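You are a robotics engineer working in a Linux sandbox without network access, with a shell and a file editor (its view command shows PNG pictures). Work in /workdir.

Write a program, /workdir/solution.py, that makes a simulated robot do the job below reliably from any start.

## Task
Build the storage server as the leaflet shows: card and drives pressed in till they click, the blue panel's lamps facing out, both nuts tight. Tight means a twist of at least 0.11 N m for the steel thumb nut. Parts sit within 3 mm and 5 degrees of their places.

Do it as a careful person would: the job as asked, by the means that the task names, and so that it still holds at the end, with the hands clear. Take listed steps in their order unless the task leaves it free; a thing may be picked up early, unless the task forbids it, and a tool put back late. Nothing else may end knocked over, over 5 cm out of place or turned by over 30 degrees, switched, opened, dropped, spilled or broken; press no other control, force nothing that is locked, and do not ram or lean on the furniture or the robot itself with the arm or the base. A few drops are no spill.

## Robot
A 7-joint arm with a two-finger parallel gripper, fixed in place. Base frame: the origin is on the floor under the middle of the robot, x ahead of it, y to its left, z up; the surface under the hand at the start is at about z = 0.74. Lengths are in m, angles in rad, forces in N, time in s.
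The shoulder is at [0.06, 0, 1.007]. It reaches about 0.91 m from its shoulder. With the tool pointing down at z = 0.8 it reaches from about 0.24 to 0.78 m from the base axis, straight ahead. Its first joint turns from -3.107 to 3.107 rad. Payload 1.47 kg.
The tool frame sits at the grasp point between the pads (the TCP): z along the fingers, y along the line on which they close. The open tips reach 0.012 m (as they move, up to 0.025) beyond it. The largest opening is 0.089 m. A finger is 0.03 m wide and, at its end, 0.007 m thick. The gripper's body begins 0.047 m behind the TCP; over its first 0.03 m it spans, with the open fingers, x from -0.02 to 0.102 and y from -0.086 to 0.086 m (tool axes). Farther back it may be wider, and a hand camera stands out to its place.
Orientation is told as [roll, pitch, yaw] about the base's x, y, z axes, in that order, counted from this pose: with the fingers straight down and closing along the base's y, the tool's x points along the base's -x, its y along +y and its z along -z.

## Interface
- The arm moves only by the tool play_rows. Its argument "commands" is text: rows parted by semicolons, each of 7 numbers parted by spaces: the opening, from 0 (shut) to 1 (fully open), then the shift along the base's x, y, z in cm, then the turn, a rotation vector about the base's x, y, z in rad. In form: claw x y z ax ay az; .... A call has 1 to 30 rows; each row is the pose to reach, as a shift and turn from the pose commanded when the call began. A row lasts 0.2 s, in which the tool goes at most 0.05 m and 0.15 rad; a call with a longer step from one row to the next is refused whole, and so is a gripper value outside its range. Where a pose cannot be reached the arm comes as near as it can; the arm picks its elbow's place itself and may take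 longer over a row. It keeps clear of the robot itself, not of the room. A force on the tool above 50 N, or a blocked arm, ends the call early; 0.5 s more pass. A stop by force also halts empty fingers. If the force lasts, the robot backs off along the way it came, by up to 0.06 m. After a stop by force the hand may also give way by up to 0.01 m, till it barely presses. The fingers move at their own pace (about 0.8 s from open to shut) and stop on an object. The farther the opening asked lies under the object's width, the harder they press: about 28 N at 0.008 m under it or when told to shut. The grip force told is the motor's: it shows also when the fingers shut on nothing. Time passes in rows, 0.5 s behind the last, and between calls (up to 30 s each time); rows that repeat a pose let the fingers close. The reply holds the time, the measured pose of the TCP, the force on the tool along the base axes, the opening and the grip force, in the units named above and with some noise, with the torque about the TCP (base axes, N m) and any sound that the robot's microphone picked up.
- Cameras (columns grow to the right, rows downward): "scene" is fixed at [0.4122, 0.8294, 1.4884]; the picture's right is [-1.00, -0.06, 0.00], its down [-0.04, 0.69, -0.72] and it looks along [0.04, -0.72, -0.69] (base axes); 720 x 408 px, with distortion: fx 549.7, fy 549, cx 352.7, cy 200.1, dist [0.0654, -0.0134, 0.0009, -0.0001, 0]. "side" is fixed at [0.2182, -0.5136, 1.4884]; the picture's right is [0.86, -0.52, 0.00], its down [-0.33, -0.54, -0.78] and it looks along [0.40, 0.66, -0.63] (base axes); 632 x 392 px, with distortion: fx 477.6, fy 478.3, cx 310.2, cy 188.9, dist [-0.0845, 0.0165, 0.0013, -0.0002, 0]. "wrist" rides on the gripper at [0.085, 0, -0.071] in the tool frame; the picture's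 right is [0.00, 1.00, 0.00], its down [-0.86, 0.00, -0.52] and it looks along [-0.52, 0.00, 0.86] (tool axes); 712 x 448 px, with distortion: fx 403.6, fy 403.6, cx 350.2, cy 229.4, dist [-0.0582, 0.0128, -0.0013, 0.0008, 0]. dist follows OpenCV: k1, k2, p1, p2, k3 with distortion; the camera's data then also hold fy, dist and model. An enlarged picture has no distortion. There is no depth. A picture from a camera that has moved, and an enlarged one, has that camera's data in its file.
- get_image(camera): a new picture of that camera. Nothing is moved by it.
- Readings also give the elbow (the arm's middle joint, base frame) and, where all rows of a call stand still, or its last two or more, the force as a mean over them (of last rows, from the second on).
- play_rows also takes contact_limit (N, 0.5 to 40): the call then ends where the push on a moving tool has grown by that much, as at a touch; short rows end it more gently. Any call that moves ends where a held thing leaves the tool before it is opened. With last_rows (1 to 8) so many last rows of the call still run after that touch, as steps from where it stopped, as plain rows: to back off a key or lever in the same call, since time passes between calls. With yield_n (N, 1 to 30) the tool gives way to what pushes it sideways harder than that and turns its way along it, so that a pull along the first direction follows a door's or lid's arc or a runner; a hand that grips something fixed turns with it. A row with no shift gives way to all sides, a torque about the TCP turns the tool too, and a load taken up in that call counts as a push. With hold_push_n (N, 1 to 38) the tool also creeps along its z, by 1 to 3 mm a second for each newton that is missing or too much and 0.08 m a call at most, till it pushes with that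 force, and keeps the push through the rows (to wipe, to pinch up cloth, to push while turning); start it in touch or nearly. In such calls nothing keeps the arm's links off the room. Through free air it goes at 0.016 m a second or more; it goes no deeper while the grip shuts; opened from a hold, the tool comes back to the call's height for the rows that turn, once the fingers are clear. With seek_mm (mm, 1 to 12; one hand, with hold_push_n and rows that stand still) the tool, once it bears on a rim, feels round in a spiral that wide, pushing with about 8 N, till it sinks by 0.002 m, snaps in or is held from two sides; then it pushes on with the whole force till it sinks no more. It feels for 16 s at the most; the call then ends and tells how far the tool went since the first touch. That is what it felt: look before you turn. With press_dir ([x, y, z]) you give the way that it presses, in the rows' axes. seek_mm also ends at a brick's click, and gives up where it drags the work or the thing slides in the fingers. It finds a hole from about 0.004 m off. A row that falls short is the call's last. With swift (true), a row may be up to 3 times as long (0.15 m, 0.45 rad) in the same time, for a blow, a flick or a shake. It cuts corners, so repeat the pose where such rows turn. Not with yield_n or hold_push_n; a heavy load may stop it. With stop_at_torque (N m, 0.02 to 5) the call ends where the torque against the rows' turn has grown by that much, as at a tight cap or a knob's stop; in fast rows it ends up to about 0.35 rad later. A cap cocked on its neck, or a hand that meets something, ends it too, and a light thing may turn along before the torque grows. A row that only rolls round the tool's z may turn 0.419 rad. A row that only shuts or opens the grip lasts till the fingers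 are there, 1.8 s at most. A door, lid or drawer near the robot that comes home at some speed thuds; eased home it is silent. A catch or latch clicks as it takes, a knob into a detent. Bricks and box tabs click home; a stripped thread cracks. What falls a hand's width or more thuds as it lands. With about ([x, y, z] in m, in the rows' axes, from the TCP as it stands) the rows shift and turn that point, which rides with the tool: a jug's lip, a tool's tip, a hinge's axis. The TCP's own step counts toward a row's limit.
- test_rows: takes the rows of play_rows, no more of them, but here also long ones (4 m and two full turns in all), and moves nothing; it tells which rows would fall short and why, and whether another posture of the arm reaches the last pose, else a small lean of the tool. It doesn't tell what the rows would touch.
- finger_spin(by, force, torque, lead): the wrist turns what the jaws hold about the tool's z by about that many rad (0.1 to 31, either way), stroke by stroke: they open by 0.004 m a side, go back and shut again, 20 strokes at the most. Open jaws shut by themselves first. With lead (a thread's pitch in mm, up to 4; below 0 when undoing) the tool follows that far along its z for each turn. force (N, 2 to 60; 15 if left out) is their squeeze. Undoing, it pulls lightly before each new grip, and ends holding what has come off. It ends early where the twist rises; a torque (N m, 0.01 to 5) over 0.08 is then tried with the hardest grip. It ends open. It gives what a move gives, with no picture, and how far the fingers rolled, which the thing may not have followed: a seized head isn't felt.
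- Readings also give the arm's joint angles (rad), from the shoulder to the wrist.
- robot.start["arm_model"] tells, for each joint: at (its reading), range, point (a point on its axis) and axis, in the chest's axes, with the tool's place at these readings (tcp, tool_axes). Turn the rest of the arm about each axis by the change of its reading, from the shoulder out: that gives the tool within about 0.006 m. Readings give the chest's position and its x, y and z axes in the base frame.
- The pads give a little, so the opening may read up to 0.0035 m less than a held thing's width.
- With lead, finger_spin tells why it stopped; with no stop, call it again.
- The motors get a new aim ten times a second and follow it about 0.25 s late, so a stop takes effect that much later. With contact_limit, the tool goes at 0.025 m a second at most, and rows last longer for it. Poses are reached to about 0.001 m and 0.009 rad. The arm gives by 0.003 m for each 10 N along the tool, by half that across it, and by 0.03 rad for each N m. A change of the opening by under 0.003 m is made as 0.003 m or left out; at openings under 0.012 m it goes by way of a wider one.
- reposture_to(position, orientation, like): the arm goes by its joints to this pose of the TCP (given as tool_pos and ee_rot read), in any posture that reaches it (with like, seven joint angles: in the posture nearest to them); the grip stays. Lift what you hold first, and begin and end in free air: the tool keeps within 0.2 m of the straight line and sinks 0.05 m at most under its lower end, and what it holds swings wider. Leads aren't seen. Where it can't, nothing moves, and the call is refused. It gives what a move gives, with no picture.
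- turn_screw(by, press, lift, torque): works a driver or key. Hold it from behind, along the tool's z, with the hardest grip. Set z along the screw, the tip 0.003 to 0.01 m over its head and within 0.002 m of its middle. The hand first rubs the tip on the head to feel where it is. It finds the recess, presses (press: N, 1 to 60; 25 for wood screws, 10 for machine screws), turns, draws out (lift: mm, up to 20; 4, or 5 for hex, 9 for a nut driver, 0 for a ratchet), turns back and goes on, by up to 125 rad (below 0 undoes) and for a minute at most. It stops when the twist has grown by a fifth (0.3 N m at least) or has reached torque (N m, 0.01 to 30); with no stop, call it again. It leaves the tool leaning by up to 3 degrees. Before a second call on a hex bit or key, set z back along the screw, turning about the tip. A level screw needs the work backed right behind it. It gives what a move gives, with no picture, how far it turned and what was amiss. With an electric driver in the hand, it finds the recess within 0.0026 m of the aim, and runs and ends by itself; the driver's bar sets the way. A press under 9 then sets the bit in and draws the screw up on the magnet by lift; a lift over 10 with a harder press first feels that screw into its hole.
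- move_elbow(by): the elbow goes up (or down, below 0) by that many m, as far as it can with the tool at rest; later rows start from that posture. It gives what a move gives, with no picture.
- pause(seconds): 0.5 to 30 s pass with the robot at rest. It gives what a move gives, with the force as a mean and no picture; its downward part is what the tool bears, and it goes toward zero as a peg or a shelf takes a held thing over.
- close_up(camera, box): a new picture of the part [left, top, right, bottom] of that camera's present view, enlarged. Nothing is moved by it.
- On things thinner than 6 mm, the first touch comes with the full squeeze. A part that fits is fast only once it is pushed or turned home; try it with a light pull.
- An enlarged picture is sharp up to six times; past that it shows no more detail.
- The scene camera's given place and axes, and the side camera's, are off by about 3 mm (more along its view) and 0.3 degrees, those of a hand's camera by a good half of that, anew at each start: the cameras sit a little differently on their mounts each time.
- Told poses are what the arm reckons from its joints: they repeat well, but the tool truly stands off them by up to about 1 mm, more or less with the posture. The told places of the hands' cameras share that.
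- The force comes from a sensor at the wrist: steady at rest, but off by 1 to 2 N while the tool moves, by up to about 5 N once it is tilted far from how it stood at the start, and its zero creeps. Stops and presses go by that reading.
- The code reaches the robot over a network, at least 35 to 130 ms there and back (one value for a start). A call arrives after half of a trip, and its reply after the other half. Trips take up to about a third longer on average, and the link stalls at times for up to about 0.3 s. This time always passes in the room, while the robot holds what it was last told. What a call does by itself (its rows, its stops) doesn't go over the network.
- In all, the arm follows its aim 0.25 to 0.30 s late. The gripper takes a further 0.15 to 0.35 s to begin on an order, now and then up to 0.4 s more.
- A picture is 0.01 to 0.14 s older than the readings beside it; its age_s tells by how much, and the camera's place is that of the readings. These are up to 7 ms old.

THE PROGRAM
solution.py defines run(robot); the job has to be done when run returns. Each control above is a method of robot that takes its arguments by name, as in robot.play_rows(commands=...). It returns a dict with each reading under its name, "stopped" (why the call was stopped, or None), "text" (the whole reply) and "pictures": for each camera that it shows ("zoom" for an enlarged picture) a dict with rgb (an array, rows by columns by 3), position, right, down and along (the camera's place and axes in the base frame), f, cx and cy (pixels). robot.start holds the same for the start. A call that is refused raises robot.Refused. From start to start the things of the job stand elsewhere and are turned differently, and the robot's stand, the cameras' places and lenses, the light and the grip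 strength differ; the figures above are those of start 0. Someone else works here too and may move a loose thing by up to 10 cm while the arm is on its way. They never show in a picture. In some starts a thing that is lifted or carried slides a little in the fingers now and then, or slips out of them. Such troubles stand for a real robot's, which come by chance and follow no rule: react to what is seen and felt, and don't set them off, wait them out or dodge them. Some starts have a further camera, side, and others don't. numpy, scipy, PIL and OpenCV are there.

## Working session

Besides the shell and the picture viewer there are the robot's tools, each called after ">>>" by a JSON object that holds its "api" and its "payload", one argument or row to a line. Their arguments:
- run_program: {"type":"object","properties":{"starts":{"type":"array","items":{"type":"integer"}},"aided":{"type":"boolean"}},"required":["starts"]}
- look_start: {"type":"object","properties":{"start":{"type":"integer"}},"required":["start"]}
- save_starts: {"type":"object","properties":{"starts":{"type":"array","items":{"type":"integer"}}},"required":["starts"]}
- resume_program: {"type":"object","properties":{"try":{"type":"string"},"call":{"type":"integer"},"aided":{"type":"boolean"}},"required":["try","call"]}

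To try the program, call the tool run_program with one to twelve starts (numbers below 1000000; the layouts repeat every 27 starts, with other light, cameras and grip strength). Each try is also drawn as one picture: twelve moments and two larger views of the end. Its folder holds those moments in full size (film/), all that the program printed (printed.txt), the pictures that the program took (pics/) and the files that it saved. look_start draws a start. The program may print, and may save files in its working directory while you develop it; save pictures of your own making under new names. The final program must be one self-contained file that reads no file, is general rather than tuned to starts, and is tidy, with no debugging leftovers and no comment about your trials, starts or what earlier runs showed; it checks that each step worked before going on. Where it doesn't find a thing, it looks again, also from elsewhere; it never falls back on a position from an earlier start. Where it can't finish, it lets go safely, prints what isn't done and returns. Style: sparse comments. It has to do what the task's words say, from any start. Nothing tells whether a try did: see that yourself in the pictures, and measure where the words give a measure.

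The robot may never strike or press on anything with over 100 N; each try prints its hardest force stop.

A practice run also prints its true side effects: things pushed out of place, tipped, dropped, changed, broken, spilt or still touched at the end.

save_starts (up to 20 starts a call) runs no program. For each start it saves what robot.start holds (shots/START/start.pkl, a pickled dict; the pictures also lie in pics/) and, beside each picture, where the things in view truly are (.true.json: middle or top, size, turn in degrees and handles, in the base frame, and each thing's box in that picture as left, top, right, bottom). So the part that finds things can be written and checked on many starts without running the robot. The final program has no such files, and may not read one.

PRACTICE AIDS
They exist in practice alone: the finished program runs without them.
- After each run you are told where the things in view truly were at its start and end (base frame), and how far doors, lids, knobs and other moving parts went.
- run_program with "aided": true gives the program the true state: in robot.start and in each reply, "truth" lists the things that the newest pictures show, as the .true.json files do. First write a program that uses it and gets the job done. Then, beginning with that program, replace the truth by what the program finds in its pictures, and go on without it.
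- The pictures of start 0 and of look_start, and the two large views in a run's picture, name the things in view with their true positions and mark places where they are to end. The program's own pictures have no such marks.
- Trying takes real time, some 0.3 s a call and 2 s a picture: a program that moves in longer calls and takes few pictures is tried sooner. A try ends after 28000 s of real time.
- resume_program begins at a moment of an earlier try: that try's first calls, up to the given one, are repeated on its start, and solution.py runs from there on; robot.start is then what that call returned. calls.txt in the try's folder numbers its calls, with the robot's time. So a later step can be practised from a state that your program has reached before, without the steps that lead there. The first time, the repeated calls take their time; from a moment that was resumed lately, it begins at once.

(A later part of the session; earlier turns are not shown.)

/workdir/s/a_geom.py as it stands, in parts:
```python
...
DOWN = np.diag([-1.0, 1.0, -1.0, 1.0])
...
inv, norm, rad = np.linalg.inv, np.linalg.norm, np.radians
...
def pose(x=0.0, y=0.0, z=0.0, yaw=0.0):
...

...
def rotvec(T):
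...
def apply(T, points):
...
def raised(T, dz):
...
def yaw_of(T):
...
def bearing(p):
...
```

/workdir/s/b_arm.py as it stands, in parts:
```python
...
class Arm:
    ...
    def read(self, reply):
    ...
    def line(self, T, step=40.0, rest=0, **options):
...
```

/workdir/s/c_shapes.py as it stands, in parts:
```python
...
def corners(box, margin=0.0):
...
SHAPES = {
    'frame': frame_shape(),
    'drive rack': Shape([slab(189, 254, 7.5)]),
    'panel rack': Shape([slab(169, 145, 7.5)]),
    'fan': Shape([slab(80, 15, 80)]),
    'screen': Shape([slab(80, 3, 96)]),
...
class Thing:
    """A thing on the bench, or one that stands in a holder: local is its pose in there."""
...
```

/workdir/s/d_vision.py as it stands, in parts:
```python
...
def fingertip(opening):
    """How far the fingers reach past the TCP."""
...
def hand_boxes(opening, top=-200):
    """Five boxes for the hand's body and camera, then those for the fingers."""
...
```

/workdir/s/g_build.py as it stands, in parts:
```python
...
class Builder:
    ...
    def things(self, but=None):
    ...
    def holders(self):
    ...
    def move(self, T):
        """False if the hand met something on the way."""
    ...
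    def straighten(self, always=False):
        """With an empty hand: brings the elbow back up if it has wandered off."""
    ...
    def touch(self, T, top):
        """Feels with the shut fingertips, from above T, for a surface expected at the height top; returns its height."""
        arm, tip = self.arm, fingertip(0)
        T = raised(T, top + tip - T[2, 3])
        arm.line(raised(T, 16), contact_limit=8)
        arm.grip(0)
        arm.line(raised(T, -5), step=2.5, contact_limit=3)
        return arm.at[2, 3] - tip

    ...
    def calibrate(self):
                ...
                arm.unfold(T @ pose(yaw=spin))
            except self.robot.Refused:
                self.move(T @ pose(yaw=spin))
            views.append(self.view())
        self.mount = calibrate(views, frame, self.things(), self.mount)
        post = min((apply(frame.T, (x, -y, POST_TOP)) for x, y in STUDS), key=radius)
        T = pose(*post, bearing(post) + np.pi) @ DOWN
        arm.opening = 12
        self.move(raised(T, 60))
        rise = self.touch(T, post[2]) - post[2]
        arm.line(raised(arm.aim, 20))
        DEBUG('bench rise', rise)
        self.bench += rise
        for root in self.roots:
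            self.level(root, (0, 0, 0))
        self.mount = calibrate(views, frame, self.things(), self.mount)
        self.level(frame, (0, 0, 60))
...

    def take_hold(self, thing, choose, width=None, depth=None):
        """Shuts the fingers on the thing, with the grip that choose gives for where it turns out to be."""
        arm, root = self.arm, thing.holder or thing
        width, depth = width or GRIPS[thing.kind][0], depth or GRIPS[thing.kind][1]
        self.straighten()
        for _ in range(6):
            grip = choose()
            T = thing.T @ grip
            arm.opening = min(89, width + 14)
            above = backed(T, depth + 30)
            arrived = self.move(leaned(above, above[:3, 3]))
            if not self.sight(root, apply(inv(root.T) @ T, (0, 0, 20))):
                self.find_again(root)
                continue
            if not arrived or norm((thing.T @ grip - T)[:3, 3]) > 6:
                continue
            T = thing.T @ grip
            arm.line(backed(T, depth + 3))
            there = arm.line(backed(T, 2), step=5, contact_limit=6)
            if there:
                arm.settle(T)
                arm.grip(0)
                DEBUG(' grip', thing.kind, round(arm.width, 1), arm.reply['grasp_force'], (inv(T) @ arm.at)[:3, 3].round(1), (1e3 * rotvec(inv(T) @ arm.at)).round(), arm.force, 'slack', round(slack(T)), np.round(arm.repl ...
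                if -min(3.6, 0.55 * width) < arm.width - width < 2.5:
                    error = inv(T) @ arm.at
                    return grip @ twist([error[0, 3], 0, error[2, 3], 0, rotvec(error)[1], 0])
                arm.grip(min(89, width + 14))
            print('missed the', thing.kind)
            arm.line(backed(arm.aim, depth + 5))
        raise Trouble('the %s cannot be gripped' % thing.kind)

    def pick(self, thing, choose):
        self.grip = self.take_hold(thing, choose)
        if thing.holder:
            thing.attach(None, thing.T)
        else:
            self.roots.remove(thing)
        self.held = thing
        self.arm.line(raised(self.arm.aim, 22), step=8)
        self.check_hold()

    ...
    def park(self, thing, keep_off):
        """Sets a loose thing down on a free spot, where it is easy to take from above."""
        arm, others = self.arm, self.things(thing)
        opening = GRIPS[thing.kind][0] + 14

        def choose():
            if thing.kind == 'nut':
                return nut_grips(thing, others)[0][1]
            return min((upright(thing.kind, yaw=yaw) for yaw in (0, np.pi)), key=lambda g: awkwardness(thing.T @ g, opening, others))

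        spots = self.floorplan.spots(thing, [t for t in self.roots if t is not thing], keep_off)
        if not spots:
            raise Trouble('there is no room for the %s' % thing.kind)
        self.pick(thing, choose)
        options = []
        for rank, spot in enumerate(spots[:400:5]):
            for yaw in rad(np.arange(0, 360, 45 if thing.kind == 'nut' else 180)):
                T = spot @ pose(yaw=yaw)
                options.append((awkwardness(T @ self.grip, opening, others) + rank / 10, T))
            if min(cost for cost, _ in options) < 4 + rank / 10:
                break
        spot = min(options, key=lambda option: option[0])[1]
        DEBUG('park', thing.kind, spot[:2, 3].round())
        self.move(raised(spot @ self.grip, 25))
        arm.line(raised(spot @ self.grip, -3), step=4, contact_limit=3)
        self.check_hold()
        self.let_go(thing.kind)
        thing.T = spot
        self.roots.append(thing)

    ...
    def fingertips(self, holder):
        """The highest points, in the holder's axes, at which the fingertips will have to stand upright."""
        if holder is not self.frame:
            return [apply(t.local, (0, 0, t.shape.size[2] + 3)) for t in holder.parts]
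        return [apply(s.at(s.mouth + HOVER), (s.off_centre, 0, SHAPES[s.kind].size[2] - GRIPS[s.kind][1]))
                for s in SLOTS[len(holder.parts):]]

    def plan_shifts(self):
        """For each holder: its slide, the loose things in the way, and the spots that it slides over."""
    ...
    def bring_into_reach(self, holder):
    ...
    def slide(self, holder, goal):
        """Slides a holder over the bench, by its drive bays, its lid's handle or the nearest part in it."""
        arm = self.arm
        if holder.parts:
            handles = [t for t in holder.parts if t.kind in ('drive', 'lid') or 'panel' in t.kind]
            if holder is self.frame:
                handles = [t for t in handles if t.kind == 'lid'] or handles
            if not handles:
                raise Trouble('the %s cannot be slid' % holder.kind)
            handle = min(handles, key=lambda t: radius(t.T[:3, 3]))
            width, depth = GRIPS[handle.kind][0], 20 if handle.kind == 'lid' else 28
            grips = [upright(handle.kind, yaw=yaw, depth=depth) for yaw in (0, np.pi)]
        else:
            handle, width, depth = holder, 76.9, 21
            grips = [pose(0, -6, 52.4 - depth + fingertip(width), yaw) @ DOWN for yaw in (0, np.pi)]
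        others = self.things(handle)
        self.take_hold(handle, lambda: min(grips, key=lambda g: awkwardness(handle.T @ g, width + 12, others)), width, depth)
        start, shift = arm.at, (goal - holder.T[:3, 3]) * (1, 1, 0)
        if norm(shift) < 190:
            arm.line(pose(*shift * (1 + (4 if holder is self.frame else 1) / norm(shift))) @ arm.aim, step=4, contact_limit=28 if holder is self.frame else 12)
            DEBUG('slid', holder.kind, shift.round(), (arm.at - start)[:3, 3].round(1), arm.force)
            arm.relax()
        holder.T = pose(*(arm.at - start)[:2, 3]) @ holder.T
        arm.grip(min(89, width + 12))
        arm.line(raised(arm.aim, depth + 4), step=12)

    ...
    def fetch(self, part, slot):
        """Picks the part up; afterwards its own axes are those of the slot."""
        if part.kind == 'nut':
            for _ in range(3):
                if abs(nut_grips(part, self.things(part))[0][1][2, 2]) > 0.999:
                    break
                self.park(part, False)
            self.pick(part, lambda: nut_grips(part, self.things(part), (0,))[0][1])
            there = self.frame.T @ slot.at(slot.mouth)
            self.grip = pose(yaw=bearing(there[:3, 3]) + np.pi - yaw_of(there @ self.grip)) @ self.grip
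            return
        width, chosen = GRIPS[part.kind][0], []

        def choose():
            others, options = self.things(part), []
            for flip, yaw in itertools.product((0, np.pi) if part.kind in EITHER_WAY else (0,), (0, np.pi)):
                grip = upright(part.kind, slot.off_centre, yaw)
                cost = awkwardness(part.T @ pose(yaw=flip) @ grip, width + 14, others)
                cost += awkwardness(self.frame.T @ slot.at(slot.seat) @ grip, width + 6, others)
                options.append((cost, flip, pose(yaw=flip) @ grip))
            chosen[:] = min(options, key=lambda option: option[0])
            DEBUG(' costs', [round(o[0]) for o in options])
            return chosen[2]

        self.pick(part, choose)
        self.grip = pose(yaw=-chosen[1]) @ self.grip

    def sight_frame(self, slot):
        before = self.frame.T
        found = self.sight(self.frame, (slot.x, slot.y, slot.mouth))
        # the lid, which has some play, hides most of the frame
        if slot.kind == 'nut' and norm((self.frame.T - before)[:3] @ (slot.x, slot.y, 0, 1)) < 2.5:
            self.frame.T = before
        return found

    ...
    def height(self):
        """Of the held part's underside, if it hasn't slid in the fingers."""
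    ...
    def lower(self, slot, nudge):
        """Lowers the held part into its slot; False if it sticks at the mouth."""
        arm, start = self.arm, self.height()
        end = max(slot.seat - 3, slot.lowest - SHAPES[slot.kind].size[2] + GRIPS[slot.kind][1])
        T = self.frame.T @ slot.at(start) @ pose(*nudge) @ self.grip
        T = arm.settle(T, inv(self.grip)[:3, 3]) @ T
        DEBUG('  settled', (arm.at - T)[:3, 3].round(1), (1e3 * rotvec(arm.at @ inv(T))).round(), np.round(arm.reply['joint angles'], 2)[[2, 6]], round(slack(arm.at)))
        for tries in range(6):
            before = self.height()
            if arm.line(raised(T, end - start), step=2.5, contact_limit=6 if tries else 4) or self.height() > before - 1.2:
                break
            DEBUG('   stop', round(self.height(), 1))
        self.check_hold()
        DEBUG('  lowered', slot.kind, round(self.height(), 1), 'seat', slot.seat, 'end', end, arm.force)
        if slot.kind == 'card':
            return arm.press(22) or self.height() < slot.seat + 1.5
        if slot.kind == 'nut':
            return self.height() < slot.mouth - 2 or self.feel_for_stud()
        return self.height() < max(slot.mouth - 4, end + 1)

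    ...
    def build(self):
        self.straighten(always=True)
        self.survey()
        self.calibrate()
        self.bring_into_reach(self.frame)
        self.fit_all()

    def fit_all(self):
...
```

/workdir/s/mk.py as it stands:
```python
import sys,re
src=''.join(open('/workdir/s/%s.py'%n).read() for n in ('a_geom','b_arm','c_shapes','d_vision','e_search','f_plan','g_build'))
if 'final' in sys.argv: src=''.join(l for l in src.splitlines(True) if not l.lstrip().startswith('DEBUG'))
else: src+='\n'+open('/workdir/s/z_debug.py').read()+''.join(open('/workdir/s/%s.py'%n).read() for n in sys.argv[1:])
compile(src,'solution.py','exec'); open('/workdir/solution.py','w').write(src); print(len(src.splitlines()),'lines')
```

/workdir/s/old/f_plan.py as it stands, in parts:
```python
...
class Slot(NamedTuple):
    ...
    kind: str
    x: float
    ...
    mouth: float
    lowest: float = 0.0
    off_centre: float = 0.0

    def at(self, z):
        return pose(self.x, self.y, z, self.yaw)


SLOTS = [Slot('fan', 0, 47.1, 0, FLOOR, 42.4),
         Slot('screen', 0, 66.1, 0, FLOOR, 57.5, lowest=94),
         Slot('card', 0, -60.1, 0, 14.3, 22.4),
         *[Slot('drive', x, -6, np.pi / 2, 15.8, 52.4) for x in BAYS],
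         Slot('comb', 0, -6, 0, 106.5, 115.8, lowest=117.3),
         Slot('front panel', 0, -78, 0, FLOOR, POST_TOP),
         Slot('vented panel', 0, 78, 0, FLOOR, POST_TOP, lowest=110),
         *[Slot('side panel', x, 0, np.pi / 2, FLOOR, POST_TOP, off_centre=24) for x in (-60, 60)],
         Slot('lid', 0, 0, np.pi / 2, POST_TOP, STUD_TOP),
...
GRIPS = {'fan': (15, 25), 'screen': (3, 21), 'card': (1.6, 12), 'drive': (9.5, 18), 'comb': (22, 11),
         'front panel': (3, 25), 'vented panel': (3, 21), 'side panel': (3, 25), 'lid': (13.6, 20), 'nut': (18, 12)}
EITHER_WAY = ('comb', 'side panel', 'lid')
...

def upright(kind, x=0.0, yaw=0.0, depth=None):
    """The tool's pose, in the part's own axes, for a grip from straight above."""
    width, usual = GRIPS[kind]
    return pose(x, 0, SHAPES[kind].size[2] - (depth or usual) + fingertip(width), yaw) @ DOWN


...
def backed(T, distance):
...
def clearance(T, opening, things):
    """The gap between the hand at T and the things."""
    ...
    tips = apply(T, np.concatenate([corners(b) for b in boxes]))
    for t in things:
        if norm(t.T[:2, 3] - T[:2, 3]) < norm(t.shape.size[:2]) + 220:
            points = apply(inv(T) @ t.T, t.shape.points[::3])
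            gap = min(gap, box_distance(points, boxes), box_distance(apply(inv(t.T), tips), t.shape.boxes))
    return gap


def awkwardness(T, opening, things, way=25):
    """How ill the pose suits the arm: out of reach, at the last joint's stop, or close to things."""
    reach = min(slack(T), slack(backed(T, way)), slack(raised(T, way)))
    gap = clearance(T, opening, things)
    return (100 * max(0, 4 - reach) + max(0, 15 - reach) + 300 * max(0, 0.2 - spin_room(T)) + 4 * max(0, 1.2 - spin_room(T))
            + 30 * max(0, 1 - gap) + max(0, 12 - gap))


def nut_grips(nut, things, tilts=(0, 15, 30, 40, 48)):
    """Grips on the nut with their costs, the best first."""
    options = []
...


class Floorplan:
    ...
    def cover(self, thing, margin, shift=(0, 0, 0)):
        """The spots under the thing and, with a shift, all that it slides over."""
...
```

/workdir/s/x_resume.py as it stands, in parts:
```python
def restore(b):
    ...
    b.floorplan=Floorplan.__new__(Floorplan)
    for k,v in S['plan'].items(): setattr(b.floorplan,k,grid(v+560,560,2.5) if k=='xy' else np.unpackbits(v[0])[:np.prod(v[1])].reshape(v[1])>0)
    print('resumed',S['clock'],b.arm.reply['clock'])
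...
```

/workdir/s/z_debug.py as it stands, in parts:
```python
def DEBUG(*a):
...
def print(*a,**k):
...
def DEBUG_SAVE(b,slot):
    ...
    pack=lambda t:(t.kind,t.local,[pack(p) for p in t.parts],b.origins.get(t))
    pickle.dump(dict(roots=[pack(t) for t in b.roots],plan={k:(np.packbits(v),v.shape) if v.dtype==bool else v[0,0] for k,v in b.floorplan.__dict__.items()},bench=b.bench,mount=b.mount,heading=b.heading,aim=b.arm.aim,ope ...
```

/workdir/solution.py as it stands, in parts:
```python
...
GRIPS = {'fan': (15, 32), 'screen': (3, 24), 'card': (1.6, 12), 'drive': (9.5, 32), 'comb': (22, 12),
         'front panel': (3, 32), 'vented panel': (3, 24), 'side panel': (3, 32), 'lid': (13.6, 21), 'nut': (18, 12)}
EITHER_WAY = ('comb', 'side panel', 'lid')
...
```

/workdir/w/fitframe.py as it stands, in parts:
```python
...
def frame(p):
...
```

View /workdir/w/m.png

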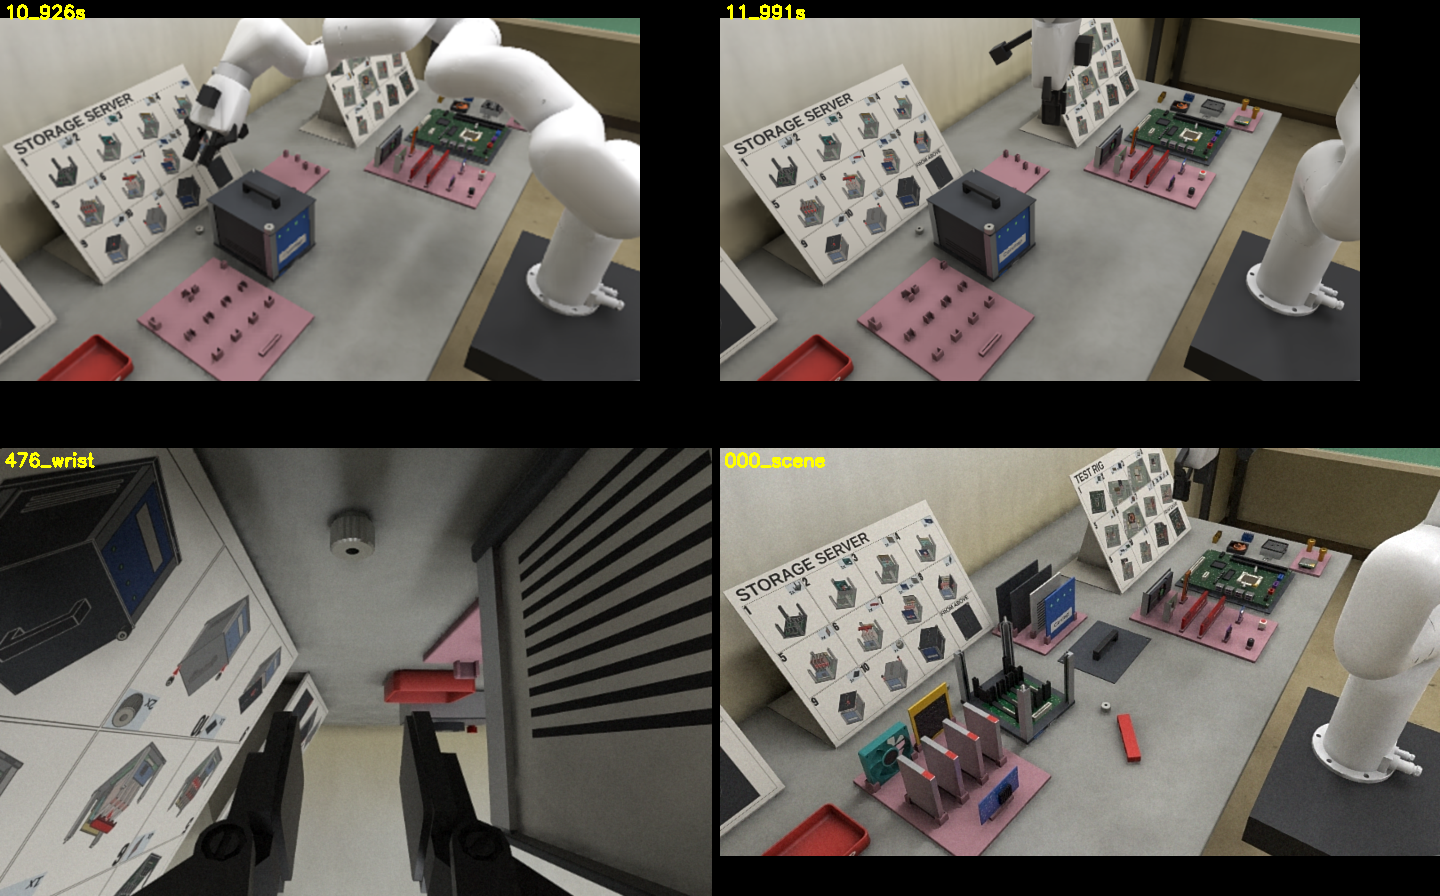

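```bash
cd /workdir/s; cp *.py old/; python3 - <<'E'
import re
def sub(f,a,b,n=1):
    s=open(f).read(); assert s.count(a)>=1,(f,a); open(f,'w').write(s.replace(a,b) if n==0 else s.replace(a,b,n))
P='f_plan.py'; G='g_build.py'
sub(P,"    lowest: float = 0.0\n    off_centre: float = 0.0\n","    lowest: float = 0.0\n")
sub(P,"POST_TOP, off_centre=24)","POST_TOP, lowest=123)")
sub(P,"'side panel': (3, 32)","'side panel': (3, 26)")
sub(P,'''def upright(kind, x=0.0, yaw=0.0, depth=None):
    """The tool's pose, in the part's own axes, for a grip from straight above."""
    width, usual = GRIPS[kind]
    return pose(x, 0, SHAPES[kind].size[2] - (depth or usual) + fingertip(width), yaw) @ DOWN
''','''def upright(kind, depth=None):
    """The tool's two poses, in the part's own axes, for a grip from straight above."""
    width, usual = GRIPS[kind]
    return [pose(0, 0, SHAPES[kind].size[2] - (depth or usual) + fingertip(width), yaw) @ DOWN for yaw in (0, np.pi)]
''')
sub(P,'''    gap = clearance(T, opening, things)
''','''    gap = clearance(T, opening, things)
    if T[2, 2] > -0.99 and gap > 0:
        for Q in [backed(T, 21)] + [raised(backed(T, 42), z) for z in range(0, 130, 25)]:
            gap = min(gap, clearance(Q, opening, things) - 2)
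''')
sub(P,'''    """Grips on the nut with their costs, the best first."""''','''    """Grips on the nut with their costs, the best first; slanted ones only where needed."""''')
sub(P,'''        for t in things:
            self.unseen &= ~self.cover(t, 30)
''','''        for t in things:
            self.unseen &= ~self.cover(t, 30)
        # foreign things are taken to rise steeply from their outlines
        self.relief = bench + np.minimum(4 * cv2.distanceTransform(self.foreign.astype(np.uint8), cv2.DIST_L2, 3), 300)

    def intrusion(self, T, opening):
        """How deep the hand at T may be in foreign things."""
        points = apply(T, np.concatenate([corners(box) for box in hand_boxes(opening, -120)]))
        column, row = np.clip((points[:, :2] - self.xy[0, 0]) / self.CELL, 0, len(self.xy) - 1).astype(int).T
        return max(0, (self.relief[row, column] - points[:, 2]).max())
''')
sub(G,'''        arm.line(raised(T, 16), contact_limit=8)
''','''        arm.line(raised(T, max(8, arm.aim[2, 3] - T[2, 3])), contact_limit=8)
''')
sub(G,"self.move(raised(T, 60))","self.move(raised(T, 45))")
sub(G,'''    def take_hold(self, thing, choose, width=None, depth=None):
        """Shuts the fingers on the thing, with the grip that choose gives for where it turns out to be."""
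''','''    def take_hold(self, thing, options, width=None, depth=None):
        """Shuts the fingers on the thing, with the best of the grips that options gives for where it turns out to be."""
''')
sub(G,'''        self.straighten()
        for _ in range(6):
            grip = choose()
''','''        blocked = []

        def cost(option):
            T = thing.T @ option[1]
            again = sum(np.exp(-(norm(rotvec(T @ inv(Q))) / 0.6) ** 2) for Q in blocked)
            return option[0] + 40 * again + (T[2, 2] > -0.99) * self.floorplan.intrusion(T, width + 14)

        for _ in range(8):
            self.straighten()
            grip = min(options(), key=cost)[1]
''')
sub(G,'''            if not arrived or norm((thing.T @ grip - T)[:3, 3]) > 6:
                continue
''','''            if not arrived:
                blocked.append(T)
            if not arrived or norm((thing.T @ grip - T)[:3, 3]) > 6:
                continue
''')
sub(G,'''            print('missed the', thing.kind)
''','''            print('missed the', thing.kind)
            blocked.append(T)
''')
sub(G,'''    def pick(self, thing, choose):
        self.grip = self.take_hold(thing, choose)
''','''    def rated(self, thing, grips, opening):
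        return [(awkwardness(thing.T @ grip, opening, self.things(thing)), grip) for grip in grips]

    def pick(self, thing, options):
        self.grip = self.take_hold(thing, options)
''')
sub(G,'''
        def choose():
            if thing.kind == 'nut':
                return nut_grips(thing, others)[0][1]
            return min((upright(thing.kind, yaw=yaw) for yaw in (0, np.pi)), key=lambda g: awkwardness(thing.T @ g, opening, others))

''','')
sub(G,"        self.pick(thing, choose)\n        options = []","        self.pick(thing, lambda: nut_grips(thing, others) if thing.kind == 'nut' else self.rated(thing, upright(thing.kind), opening))\n        options = []")
sub(G,"(s.off_centre, 0, SHAPES","(0, 0, SHAPES")
sub(G,"grips = [upright(handle.kind, yaw=yaw, depth=depth) for yaw in (0, np.pi)]","grips = upright(handle.kind, depth)")
sub(G,'''        others = self.things(handle)
        self.take_hold(handle, lambda: min(grips, key=lambda g: awkwardness(handle.T @ g, width + 12, others)), width, depth)
''','''        self.take_hold(handle, lambda: self.rated(handle, grips, width + 12), width, depth)
''')
s=open(G).read()
a=s.index("            self.pick(part, lambda: nut_grips(part, self.things(part), (0,))[0][1])"); b=s.index("    def sight_frame")
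s=s[:a]+'''            self.pick(part, lambda: nut_grips(part, self.things(part), (0,)))
            there = self.frame.T @ slot.at(slot.mouth)
            self.grip = pose(yaw=bearing(there[:3, 3]) + np.pi - yaw_of(there @ self.grip)) @ self.grip
            return
        width, flips = GRIPS[part.kind][0], [pose(), pose(yaw=np.pi)][:1 + (part.kind in EITHER_WAY)]

        def placing(grip):
            return awkwardness(self.frame.T @ slot.at(slot.release) @ grip, width + 6, self.things(part))

        self.pick(part, lambda: [(cost + min(placing(flip @ grip) for flip in flips), grip)
                                 for cost, grip in self.rated(part, upright(part.kind), width + 14)])
        self.grip = min((flip @ self.grip for flip in flips), key=placing)

    def free_nuts(self):
        """Moves nuts that the finished server would hem in."""
        server = [Thing(slot.kind, self.frame.T @ slot.at(slot.seat)) for slot in SLOTS[8:13]] + self.holders()
        for nut in [t for t in self.roots if t.kind == 'nut']:
            now, later = nut_grips(nut, self.things(nut))[0][0], nut_grips(nut, server)[0][0]
            DEBUG('nut', nut.T[:2, 3].round(), 'now', round(now), 'later', round(later))
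            if later > max(20, now + 3):
                self.park(nut, self.plan_shifts()[1])

'''+s[b:]
open(G,'w').write(s)
sub(P,'''        return pose(self.x, self.y, z, self.yaw)
''','''        return pose(self.x, self.y, z, self.yaw)

    @property
    def release(self):
        """The height at which the part is let go."""
        return max(self.seat, self.lowest - SHAPES[self.kind].size[2] + GRIPS[self.kind][1])
''')
sub(G,"end = max(slot.seat - 3, slot.lowest - SHAPES[slot.kind].size[2] + GRIPS[slot.kind][1])","end = slot.release - 3 * (slot.release == slot.seat)")
sub(G,"        self.bring_into_reach(self.frame)\n        self.fit_all()","        self.bring_into_reach(self.frame)\n        self.free_nuts()\n        self.fit_all()")
sub(G,"        for tries in range(6):\n            before = self.height()\n","        DEBUG_WRENCH(self, None)\n        for tries in range(6):\n            before = self.height()\n")
sub(G,"            DEBUG('   stop', round(self.height(), 1))\n","            DEBUG_WRENCH(self, nudge)\n")
sub(G,"        if slot.kind == 'card':\n            return arm.press","        DEBUG_WRENCH(self, nudge)\n        if slot.kind == 'card':\n            return arm.press")
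open('z_debug.py','a').write('''
def DEBUG_WRENCH(b,nudge):
    w=np.r_[b.arm.force,1000*np.array(b.arm.reply['moment'])]
    if nudge is None: b.w0=w; return
    P=b.arm.at@inv(b.grip); R=P[:3,:3]; F=R.T@(w-b.w0)[:3]; M=R.T@(w-b.w0)[3:]+np.cross(b.grip[:3,3],F)
    if F[2]>2: DEBUG('   stop',round(b.height(),1),'nudge',nudge,'F',F.round(1),'at',(np.array([-M[1],M[0]])/F[2]).round(),'cam side',np.sign(b.grip[0,0]))
''')
sub('z_debug.py',"if v.dtype==bool else v[0,0] for","if v.dtype==bool else v[0,0] if v.ndim==3 else v.astype(np.int16) for")
sub('x_resume.py',"if k=='xy' else np.unpack","if k=='xy' else v if k=='relief' else np.unpack")
E
python3 mk.py; cd ../w; python3 lay.py
```

```text
1422 lines
 0 fan   60 scr   20 drv  -11 fr    . ve    . side   -1,   . lid    . comb    . nut    . | F 0.692 0.154    0 az   13 pan   31 nut   26
 1 fan   72 scr   32 drv    0 fr    . ve    . side    .,   . lid    . comb    . nut    . | F 0.668 0.099  -99 az    9 pan   12 nut  -27
 2 fan   47 scr   -5 drv  -11 fr    . ve    . side    0,   . lid    . comb    . nut   13 | F 0.605 0.212  -96 az   21 pan  -22 nut  -70
 3 fan    3 scr    . drv    . fr    . ve    . side   57,  20 lid    . comb    . nut    . | F 0.685 0.091  177 az    8 pan   12 nut    5
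 4 fan   39 scr   -8 drv    . fr    . ve    . side   10,   . lid    . comb    . nut    . | F 0.652 0.127   -1 az   12 pan  -13 nut  -18
 5 fan   26 scr   -4 drv    . fr    . ve    . side   18,   . lid    . comb    . nut    . | F 0.665 0.024 -100 az    2 pan    4 nut  -30
 6 fan    4 scr    . drv    . fr    . ve    . side   20,   . lid    . comb    . nut    . | F 0.551 0.048    6 az    5 pan -124 nut -145
 7 fan   34 scr    0 drv    . fr    . ve   -9 side   61,  26 lid    . comb    . nut    . | F 0.667 0.038  -76 az    3 pan    7 nut   -6
 8 fan   18 scr    . drv    . fr    . ve    . side   -9,   . lid    . comb    . nut    . | F 0.651 0.166  -87 az   15 pan   12 nut  -22
 9 fan    . scr    . drv    . fr    . ve    . side   20,   . lid    . comb    . nut    . | F 0.669 0.049  -98 az    4 pan    9 nut  -25
10 fan   67 scr   28 drv   -5 fr    . ve    . side   15,   . lid    . comb    . nut    . | F 0.208 -0.564  171 az  -75 pan  -22 nut  -67
11 fan   11 scr  -14 drv    . fr    . ve    . side    4,   . lid    . comb    . nut   -7 | F 0.628 0.126 -100 az   12 pan  -23 nut  -66
12 fan   27 scr   -1 drv    . fr    . ve    . side   51,  17 lid    . comb    . nut    . | F 0.741 0.057   90 az    4 pan   83 nut   55
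13 fan   55 scr   16 drv    . fr    . ve    . side   -6,   . lid    . comb    . nut    . | F 0.665 0.135   59 az   12 pan    0 nut  -60
14 fan   67 scr   28 drv   -5 fr    . ve    . side    .,   . lid    . comb    . nut  137 | F 0.664 0.158  -86 az   14 pan   23 nut   -9
15 fan   75 scr   33 drv    5 fr    . ve    . side    .,   . lid    . comb    . nut    . | F 0.598 0.158  -95 az   16 pan  -43 nut  -86
16 fan   40 scr    8 drv    . fr    . ve    . side    0,   . lid    . comb    . nut    . | F 0.598 0.134    1 az   13 pan  -64 nut  -69
17 fan   30 scr    . drv    . fr    . ve    . side    .,   . lid    . comb    . nut    . | F 0.661 0.209   94 az   19 pan   34 nut   -3
18 fan   52 scr    9 drv  -14 fr    . ve    . side    4,   . lid    . comb    . nut    . | F 0.619 0.157  -83 az   15 pan  -19 nut  -50
19 fan   68 scr   22 drv    3 fr    . ve    . side   -5,   . lid    . comb    . nut    . | F 0.602 0.190 -101 az   19 pan  -34 nut  -85
20 fan   73 scr   38 drv   -1 fr    . ve    . side   15,   . lid    . comb    . nut    . | F 0.209 -0.576  173 az  -75 pan   -9 nut  -52
21 fan   19 scr   -5 drv    . fr    . ve    . side   52,  15 lid    . comb    . nut    . | F 0.705 0.087  -83 az    7 pan   51 nut   27
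22 fan   50 scr   14 drv    . fr    . ve    . side   15,   . lid    . comb    . nut    . | F 0.217 -0.586    1 az  -75 pan    4 nut  -31
23 fan   38 scr   -2 drv    . fr    . ve    . side    .,   . lid    . comb    . nut    . | F 0.688 0.137   -3 az   12 pan   22 nut   20
24 fan   59 scr   25 drv    . fr    . ve    . side   31,  -5 lid    . comb    . nut    . | F 0.709 0.093   -2 az    8 pan   36 nut   28
25 fan   59 scr   19 drv  -11 fr    . ve    . side   15,   . lid    . comb    . nut    . | F 0.214 -0.595  180 az  -75 pan   12 nut  -23
26 fan   60 scr    7 drv    2 fr    . ve    . side    3,   . lid    . comb    . nut    . | F 0.245 -0.628   86 az  -73 pan   33 nut   36
```

>>> {"api": "run_program", "payload": {
  "starts": [137,149,145,142,161,146,150,156]
}}

```text
start 137: the program ran to its end; ended at 1159 s after 435 calls; force stops 0; side effects: none; picture: runs/027_start137/film.png
truly, at the start (base frame, m): server frame middle [0.605, 0.212, 0.807], turned -96.0 degrees; server fan middle [0.675, 0.452, 0.788], turned -93.0 degrees; dust screen middle [0.671, 0.358, 0.796], turned -93.0 degrees; drive comb middle [0.388, 0.181, 0.748], turned -50.0 degrees; front panel middle [0.66, -0.016, 0.803], turned -90.0 degrees; vented panel middle [0.697, -0.016, 0.803], turned -90.0 degrees; side panel middle [0.734, -0.016, 0.803], turned -90.0 degrees; side panel middle [0.771, -0.016, 0.803], turned -90.0 degrees; server lid middle [0.548, -0.018, 0.754], turned 1.0 degrees; hard drive middle [0.576, 0.475, 0.798], turned -93.0 degrees; hard drive middle [0.574, 0.431, 0.798], turned -93.0 degrees; hard drive middle [0.572, 0.387, 0.798], turned -93.0 degrees; hard drive middle [0.57, 0.343, 0.798], turned -93.0 degrees; controller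 card middle [0.479, 0.413, 0.777], turned -93.0 degrees; steel thumb nut middle [0.458, 0.138, 0.747], turned 114.0 degrees; steel thumb nut middle [0.748, 0.256, 0.747], turned 129.0 degrees
truly, at the end (base frame, m): server frame middle [0.604, 0.212, 0.807], turned -96.0 degrees; server fan middle [0.651, 0.208, 0.792], turned -96.0 degrees; dust screen middle [0.67, 0.206, 0.8], turned -96.0 degrees; drive comb middle [0.598, 0.214, 0.854], turned 84.0 degrees; front panel middle [0.527, 0.221, 0.807], turned -96.0 degrees; vented panel middle [0.682, 0.205, 0.807], turned -96.0 degrees; side panel middle [0.598, 0.153, 0.807], turned 174.0 degrees; side panel middle [0.61, 0.272, 0.807], turned 174.0 degrees; server lid middle [0.604, 0.212, 0.878], turned 84.0 degrees; hard drive middle [0.595, 0.177, 0.806], turned -96.0 degrees; hard drive middle [0.597, 0.201, 0.806], turned -96.0 degrees; hard drive middle [0.6, 0.225, 0.806], turned -96.0 degrees; hard drive middle [0.602, 0.249, 0.806], turned -96.0 degrees; controller card middle [0.542, 0.219, 0.784], turned -96.0 degrees; steel thumb nut middle [0.533, 0.28, 0.874], turned 126.0 degrees; steel thumb nut middle [0.676, 0.145, 0.874], turned -75.0 degrees
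the server is built
END 15 1159.4

start 149: the program ran to its end; ended at 504 s after 263 calls; force stops 0; side effects: none; picture: runs/027_start149/film.png
truly, at the start (base frame, m): server frame middle [0.664, 0.158, 0.807], turned -86.0 degrees; server fan middle [0.73, 0.405, 0.788], turned -88.0 degrees; dust screen middle [0.734, 0.311, 0.796], turned -88.0 degrees; drive comb middle [0.38, 0.239, 0.748], turned -81.0 degrees; front panel middle [0.64, -0.076, 0.803], turned -94.0 degrees; vented panel middle [0.677, -0.079, 0.803], turned -94.0 degrees; side panel middle [0.713, -0.082, 0.803], turned -94.0 degrees; side panel middle [0.75, -0.084, 0.803], turned -94.0 degrees; server lid middle [0.512, -0.088, 0.754], turned 179.0 degrees; hard drive middle [0.629, 0.42, 0.798], turned -88.0 degrees; hard drive middle [0.631, 0.376, 0.798], turned -88.0 degrees; hard drive middle [0.633, 0.332, 0.798], turned -88.0 degrees; hard drive middle [0.635, 0.288, 0.798], turned -88.0 degrees; controller card middle [0.538, 0.35, 0.777], turned -88.0 degrees; steel thumb nut middle [0.559, 0.057, 0.747], turned -85.0 degrees; steel thumb nut middle [0.916, -0.06, 0.747], turned 158.0 degrees
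truly, at the end (base frame, m): server frame middle [0.626, 0.154, 0.807], turned -86.0 degrees; server fan middle [0.674, 0.157, 0.792], turned -86.0 degrees; dust screen middle [0.692, 0.158, 0.8], turned -86.0 degrees; drive comb middle [0.378, 0.239, 0.748], turned -70.0 degrees; front panel middle [0.64, -0.076, 0.803], turned -94.0 degrees; vented panel middle [0.677, -0.079, 0.803], turned -94.0 degrees; side panel middle [0.713, -0.082, 0.803], turned -94.0 degrees; side panel middle [0.75, -0.084, 0.803], turned -94.0 degrees; server lid middle [0.512, -0.088, 0.754], turned 179.0 degrees; hard drive middle [0.623, 0.117, 0.806], turned -86.0 degrees; hard drive middle [0.621, 0.141, 0.806], turned -86.0 degrees; hard drive middle [0.62, 0.165, 0.806], turned -86.0 degrees; hard drive middle [0.618, 0.189, 0.806], turned -86.0 degrees; controller card middle [0.563, 0.15, 0.784], turned -87.0 degrees; steel thumb nut middle [0.559, 0.057, 0.747], turned -85.0 degrees; steel thumb nut middle [0.916, -0.06, 0.747], turned 158.0 degrees
stopped: the comb slipped out of the fingers - not done: comb, front panel, vented panel, side panel, side panel, lid, nut, nut
END 7 503.5

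start 145: the program ran to its end; ended at 1222 s after 488 calls; force stops 0; side effects: none; picture: runs/027_start145/film.png
truly, at the start (base frame, m): server frame middle [0.208, -0.564, 0.807], turned 171.0 degrees; server fan middle [0.447, -0.681, 0.788], turned -179.0 degrees; dust screen middle [0.353, -0.682, 0.796], turned -179.0 degrees; drive comb middle [0.151, -0.282, 0.748], turned -49.0 degrees; front panel middle [-0.015, -0.612, 0.803], turned 180.0 degrees; vented panel middle [-0.015, -0.649, 0.803], turned 180.0 degrees; side panel middle [-0.015, -0.686, 0.803], turned -180.0 degrees; side panel middle [-0.015, -0.723, 0.803], turned 180.0 degrees; server lid middle [-0.008, -0.417, 0.754], turned -25.0 degrees; hard drive middle [0.465, -0.58, 0.798], turned -179.0 degrees; hard drive middle [0.421, -0.581, 0.798], turned -179.0 degrees; hard drive middle [0.377, -0.581, 0.798], turned -179.0 degrees; hard drive middle [0.333, -0.582, 0.798], turned -179.0 degrees; controller card middle [0.398, -0.487, 0.777], turned -179.0 degrees; steel thumb nut middle [0.1, -0.64, 0.747], turned -41.0 degrees; steel thumb nut middle [0.01, -0.567, 0.747], turned 7.0 degrees
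truly, at the end (base frame, m): server frame middle [0.208, -0.564, 0.807], turned 171.0 degrees; server fan middle [0.2, -0.61, 0.792], turned 171.0 degrees; dust screen middle [0.198, -0.629, 0.8], turned 171.0 degrees; drive comb middle [0.208, -0.558, 0.854], turned -9.0 degrees; front panel middle [0.22, -0.487, 0.807], turned 171.0 degrees; vented panel middle [0.196, -0.641, 0.807], turned 171.0 degrees; side panel middle [0.148, -0.555, 0.807], turned 81.0 degrees; side panel middle [0.267, -0.573, 0.807], turned 81.0 degrees; server lid middle [0.208, -0.564, 0.878], turned -9.0 degrees; hard drive middle [0.173, -0.552, 0.806], turned 171.0 degrees; hard drive middle [0.197, -0.556, 0.806], turned 171.0 degrees; hard drive middle [0.22, -0.559, 0.806], turned 171.0 degrees; hard drive middle [0.244, -0.563, 0.806], turned 171.0 degrees; controller card middle [0.217, -0.501, 0.784], turned 171.0 degrees; steel thumb nut middle [0.137, -0.632, 0.874], turned 30.0 degrees; steel thumb nut middle [0.279, -0.495, 0.874], turned 88.0 degrees
the lid sticks; trying again
the lid sticks; trying again
the lid sticks; trying again
the lid sticks; trying again
the lid sticks; trying again
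the lid sticks; trying again
the lid sticks; trying again
the lid sticks; trying again
the lid sticks; trying again
the lid sticks; trying again
the lid sticks; trying again
the server is built
END 15 1221.6

start 142: the program ran to its end; ended at 1241 s after 480 calls; force stops 0; side effects: none; picture: runs/027_start142/film.png
truly, at the start (base frame, m): server frame middle [0.667, 0.038, 0.807], turned -76.0 degrees; server fan middle [0.744, 0.309, 0.788], turned -92.0 degrees; dust screen middle [0.74, 0.215, 0.796], turned -92.0 degrees; drive comb middle [0.478, 0.257, 0.748], turned 84.0 degrees; front panel middle [0.705, -0.165, 0.803], turned -89.0 degrees; vented panel middle [0.742, -0.164, 0.803], turned -89.0 degrees; side panel middle [0.779, -0.163, 0.803], turned -89.0 degrees; side panel middle [0.816, -0.162, 0.803], turned -89.0 degrees; server lid middle [0.577, -0.171, 0.754], turned 6.0 degrees; hard drive middle [0.645, 0.331, 0.798], turned -92.0 degrees; hard drive middle [0.643, 0.287, 0.798], turned -92.0 degrees; hard drive middle [0.641, 0.244, 0.798], turned -92.0 degrees; hard drive middle [0.639, 0.2, 0.798], turned -92.0 degrees; controller card middle [0.548, 0.269, 0.777], turned -92.0 degrees; steel thumb nut middle [0.54, 0.025, 0.747], turned -170.0 degrees; steel thumb nut middle [0.452, 0.072, 0.747], turned -147.0 degrees
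truly, at the end (base frame, m): server frame middle [0.648, 0.042, 0.807], turned -76.0 degrees; server fan middle [0.694, 0.053, 0.792], turned -76.0 degrees; dust screen middle [0.712, 0.057, 0.8], turned -76.0 degrees; drive comb middle [0.641, 0.041, 0.854], turned -77.0 degrees; front panel middle [0.572, 0.024, 0.807], turned -76.0 degrees; vented panel middle [0.724, 0.06, 0.807], turned -76.0 degrees; side panel middle [0.663, -0.017, 0.807], turned -166.0 degrees; side panel middle [0.634, 0.1, 0.807], turned -167.0 degrees; server lid middle [0.648, 0.042, 0.878], turned 103.0 degrees; hard drive middle [0.651, 0.005, 0.806], turned -77.0 degrees; hard drive middle [0.645, 0.029, 0.806], turned -76.0 degrees; hard drive middle [0.639, 0.052, 0.806], turned -76.0 degrees; hard drive middle [0.634, 0.075, 0.806], turned -76.0 degrees; controller card middle [0.587, 0.027, 0.784], turned -77.0 degrees; steel thumb nut middle [0.738, 0.002, 0.874], turned -93.0 degrees; steel thumb nut middle [0.558, 0.082, 0.874], turned -85.0 degrees
the server is built
END 15 1241.0

start 161: the program ran to its end; ended at 911 s after 456 calls; force stops 0; side effects: none; picture: runs/027_start161/film.png
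truly, at the start (base frame, m): server frame middle [0.245, -0.628, 0.807], turned 86.0 degrees; server fan middle [0.497, -0.642, 0.788], turned 175.0 degrees; dust screen middle [0.404, -0.634, 0.796], turned 175.0 degrees; drive comb middle [0.183, -0.309, 0.748], turned 22.0 degrees; front panel middle [0.052, -0.604, 0.803], turned 179.0 degrees; vented panel middle [0.051, -0.641, 0.803], turned 179.0 degrees; side panel middle [0.051, -0.678, 0.803], turned 179.0 degrees; side panel middle [0.05, -0.715, 0.803], turned 179.0 degrees; server lid middle [0.036, -0.449, 0.754], turned -86.0 degrees; hard drive middle [0.525, -0.544, 0.798], turned 175.0 degrees; hard drive middle [0.481, -0.54, 0.798], turned 175.0 degrees; hard drive middle [0.437, -0.536, 0.798], turned 175.0 degrees; hard drive middle [0.393, -0.532, 0.798], turned 175.0 degrees; controller card middle [0.467, -0.445, 0.777], turned 175.0 degrees; steel thumb nut middle [0.126, -0.553, 0.747], turned -11.0 degrees; steel thumb nut middle [0.272, -0.468, 0.747], turned -124.0 degrees
truly, at the end (base frame, m): server frame middle [0.241, -0.579, 0.807], turned 86.0 degrees; server fan middle [0.194, -0.575, 0.792], turned 86.0 degrees; dust screen middle [0.176, -0.574, 0.8], turned 86.0 degrees; drive comb middle [0.247, -0.58, 0.854], turned 85.0 degrees; front panel middle [0.319, -0.585, 0.807], turned 86.0 degrees; vented panel middle [0.164, -0.573, 0.807], turned 86.0 degrees; side panel middle [0.247, -0.519, 0.807], turned 176.0 degrees; side panel middle [0.237, -0.639, 0.807], turned 176.0 degrees; server lid middle [0.242, -0.579, 0.878], turned 86.0 degrees; hard drive middle [0.25, -0.543, 0.806], turned 86.0 degrees; hard drive middle [0.248, -0.567, 0.806], turned 86.0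 degrees; hard drive middle [0.246, -0.591, 0.806], turned 86.0 degrees; hard drive middle [0.245, -0.615, 0.806], turned 86.0 degrees; controller card middle [0.304, -0.583, 0.784], turned 86.0 degrees; steel thumb nut middle [0.145, -0.483, 0.747], turned 35.0 degrees; steel thumb nut middle [0.272, -0.468, 0.747], turned -124.0 degrees
looking for the nut
looking for the nut
looking for the nut
looking for the nut
looking for the nut
looking for the nut
looking for the nut
looking for the nut
stopped: the nut cannot be gripped - not done: nut, nut
END 13 911.3

start 146: the program ran to its end; ended at 540 s after 291 calls; force stops 0; side effects: none; picture: runs/027_start146/film.png
truly, at the start (base frame, m): server frame middle [0.628, 0.126, 0.807], turned -100.0 degrees; server fan middle [0.657, 0.416, 0.788], turned -76.0 degrees; dust screen middle [0.679, 0.325, 0.796], turned -76.0 degrees; drive comb middle [0.416, 0.02, 0.748], turned 112.0 degrees; front panel middle [0.662, -0.065, 0.803], turned -90.0 degrees; vented panel middle [0.699, -0.065, 0.803], turned -90.0 degrees; side panel middle [0.736, -0.065, 0.803], turned -90.0 degrees; side panel middle [0.773, -0.065, 0.803], turned -90.0 degrees; server lid middle [0.55, -0.065, 0.754], turned 0.0 degrees; hard drive middle [0.555, 0.411, 0.798], turned -76.0 degrees; hard drive middle [0.566, 0.368, 0.798], turned -76.0 degrees; hard drive middle [0.576, 0.325, 0.798], turned -76.0 degrees; hard drive middle [0.587, 0.283, 0.798], turned -76.0 degrees; controller card middle [0.48, 0.325, 0.777], turned -76.0 degrees; steel thumb nut middle [0.759, 0.142, 0.747], turned 159.0 degrees; steel thumb nut middle [0.501, 0.144, 0.747], turned 97.0 degrees
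truly, at the end (base frame, m): server frame middle [0.628, 0.126, 0.807], turned -100.0 degrees; server fan middle [0.675, 0.119, 0.792], turned -100.0 degrees; dust screen middle [0.693, 0.116, 0.8], turned -100.0 degrees; drive comb middle [0.416, 0.02, 0.748], turned 112.0 degrees; front panel middle [0.662, -0.065, 0.803], turned -90.0 degrees; vented panel middle [0.699, -0.065, 0.803], turned -90.0 degrees; side panel middle [0.736, -0.065, 0.803], turned -90.0 degrees; side panel middle [0.773, -0.065, 0.803], turned -90.0 degrees; server lid middle [0.55, -0.065, 0.754], turned 0.0 degrees; hard drive middle [0.625, 0.09, 0.829], turned -99.0 degrees; hard drive middle [0.62, 0.115, 0.806], turned -100.0 degrees; hard drive middle [0.624, 0.139, 0.806], turned -100.0 degrees; hard drive middle [0.628, 0.163, 0.806], turned -100.0 degrees; controller card middle [0.566, 0.137, 0.784], turned -100.0 degrees; steel thumb nut middle [0.463, 0.138, 0.747], turned 68.0 degrees; steel thumb nut middle [0.501, 0.144, 0.747], turned 97.0 degrees
the drive sticks; trying again
the drive sticks; trying again
the drive sticks; trying again
the drive sticks; trying again
the drive sticks; trying again
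the drive sticks; trying again
the drive sticks; trying again
the drive sticks; trying again
the drive sticks; trying again
the drive sticks; trying again
stopped: the drive is not fully home - not done: comb, front panel, vented panel, side panel, side panel, lid, nut, nut
END 7 540.3

start 150: the program ran to its end; ended at 1103 s after 416 calls; force stops 0; side effects: none; picture: runs/027_start150/film.png
truly, at the start (base frame, m): server frame middle [0.598, 0.158, 0.807], turned -95.0 degrees; server fan middle [0.73, 0.42, 0.788], turned -89.0 degrees; dust screen middle [0.732, 0.326, 0.796], turned -89.0 degrees; drive comb middle [0.355, 0.104, 0.748], turned -49.0 degrees; front panel middle [0.624, -0.068, 0.803], turned -95.0 degrees; vented panel middle [0.661, -0.071, 0.803], turned -95.0 degrees; side panel middle [0.698, -0.075, 0.803], turned -95.0 degrees; side panel middle [0.734, -0.078, 0.803], turned -95.0 degrees; server lid middle [0.435, -0.066, 0.754], turned 95.0 degrees; hard drive middle [0.63, 0.438, 0.798], turned -89.0 degrees; hard drive middle [0.631, 0.394, 0.798], turned -89.0 degrees; hard drive middle [0.632, 0.35, 0.798], turned -89.0 degrees; hard drive middle [0.632, 0.306, 0.798], turned -89.0 degrees; controller card middle [0.538, 0.37, 0.777], turned -89.0 degrees; steel thumb nut middle [0.448, 0.045, 0.747], turned -62.0 degrees; steel thumb nut middle [0.71, 0.053, 0.747], turned 58.0 degrees
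truly, at the end (base frame, m): server frame middle [0.598, 0.158, 0.807], turned -94.0 degrees; server fan middle [0.645, 0.154, 0.792], turned -94.0 degrees; dust screen middle [0.664, 0.153, 0.8], turned -94.0 degrees; drive comb middle [0.592, 0.159, 0.854], turned 86.0 degrees; front panel middle [0.52, 0.164, 0.807], turned -94.0 degrees; vented panel middle [0.675, 0.152, 0.807], turned -94.0 degrees; side panel middle [0.593, 0.098, 0.807], turned 176.0 degrees; side panel middle [0.603, 0.218, 0.807], turned 175.0 degrees; server lid middle [0.598, 0.157, 0.878], turned 86.0 degrees; hard drive middle [0.589, 0.122, 0.806], turned -95.0 degrees; hard drive middle [0.591, 0.146, 0.806], turned -94.0 degrees; hard drive middle [0.593, 0.17, 0.806], turned -94.0 degrees; hard drive middle [0.595, 0.194, 0.806], turned -95.0 degrees; controller card middle [0.535, 0.162, 0.784], turned -95.0 degrees; steel thumb nut middle [0.525, 0.223, 0.874], turned 20.0 degrees; steel thumb nut middle [0.671, 0.092, 0.874], turned 153.0 degrees
the server is built
END 15 1102.8

start 156: the program ran to its end; ended at 806 s after 402 calls; force stops 0; side effects: none; picture: runs/027_start156/film.png
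truly, at the start (base frame, m): server frame middle [0.705, 0.087, 0.807], turned -83.0 degrees; server fan middle [0.703, 0.357, 0.788], turned -81.0 degrees; dust screen middle [0.717, 0.264, 0.796], turned -81.0 degrees; drive comb middle [0.48, 0.06, 0.748], turned 8.0 degrees; front panel middle [0.702, -0.126, 0.803], turned -90.0 degrees; vented panel middle [0.739, -0.126, 0.803], turned -90.0 degrees; side panel middle [0.776, -0.126, 0.803], turned -90.0 degrees; side panel middle [0.813, -0.126, 0.803], turned -90.0 degrees; server lid middle [0.584, -0.101, 0.754], turned 6.0 degrees; hard drive middle [0.601, 0.361, 0.798], turned -81.0 degrees; hard drive middle [0.608, 0.317, 0.798], turned -81.0 degrees; hard drive middle [0.614, 0.274, 0.798], turned -81.0 degrees; hard drive middle [0.621, 0.23, 0.798], turned -81.0 degrees; controller card middle [0.518, 0.281, 0.777], turned -81.0 degrees; steel thumb nut middle [0.573, 0.044, 0.747], turned 61.0 degrees; steel thumb nut middle [0.528, 0.107, 0.747], turned -86.0 degrees
truly, at the end (base frame, m): server frame middle [0.641, 0.089, 0.807], turned -83.0 degrees; server fan middle [0.688, 0.094, 0.792], turned -83.0 degrees; dust screen middle [0.707, 0.097, 0.8], turned -83.0 degrees; drive comb middle [0.636, 0.089, 0.854], turned -83.0 degrees; front panel middle [0.564, 0.08, 0.807], turned -83.0 degrees; vented panel middle [0.719, 0.098, 0.807], turned -83.0 degrees; side panel middle [0.648, 0.029, 0.807], turned -173.0 degrees; side panel middle [0.635, 0.148, 0.807], turned -173.0 degrees; server lid middle [0.52, -0.124, 0.754], turned 7.0 degrees; hard drive middle [0.64, 0.052, 0.806], turned -83.0 degrees; hard drive middle [0.637, 0.076, 0.806], turned -83.0 degrees; hard drive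 middle [0.634, 0.1, 0.806], turned -83.0 degrees; hard drive middle [0.631, 0.124, 0.806], turned -84.0 degrees; controller card middle [0.579, 0.081, 0.784], turned -84.0 degrees; steel thumb nut middle [0.531, 0.026, 0.747], turned -156.0 degrees; steel thumb nut middle [0.528, 0.107, 0.747], turned -86.0 degrees
stopped: the lid slipped out of the fingers - not done: lid, nut, nut
END 12 806.4
```

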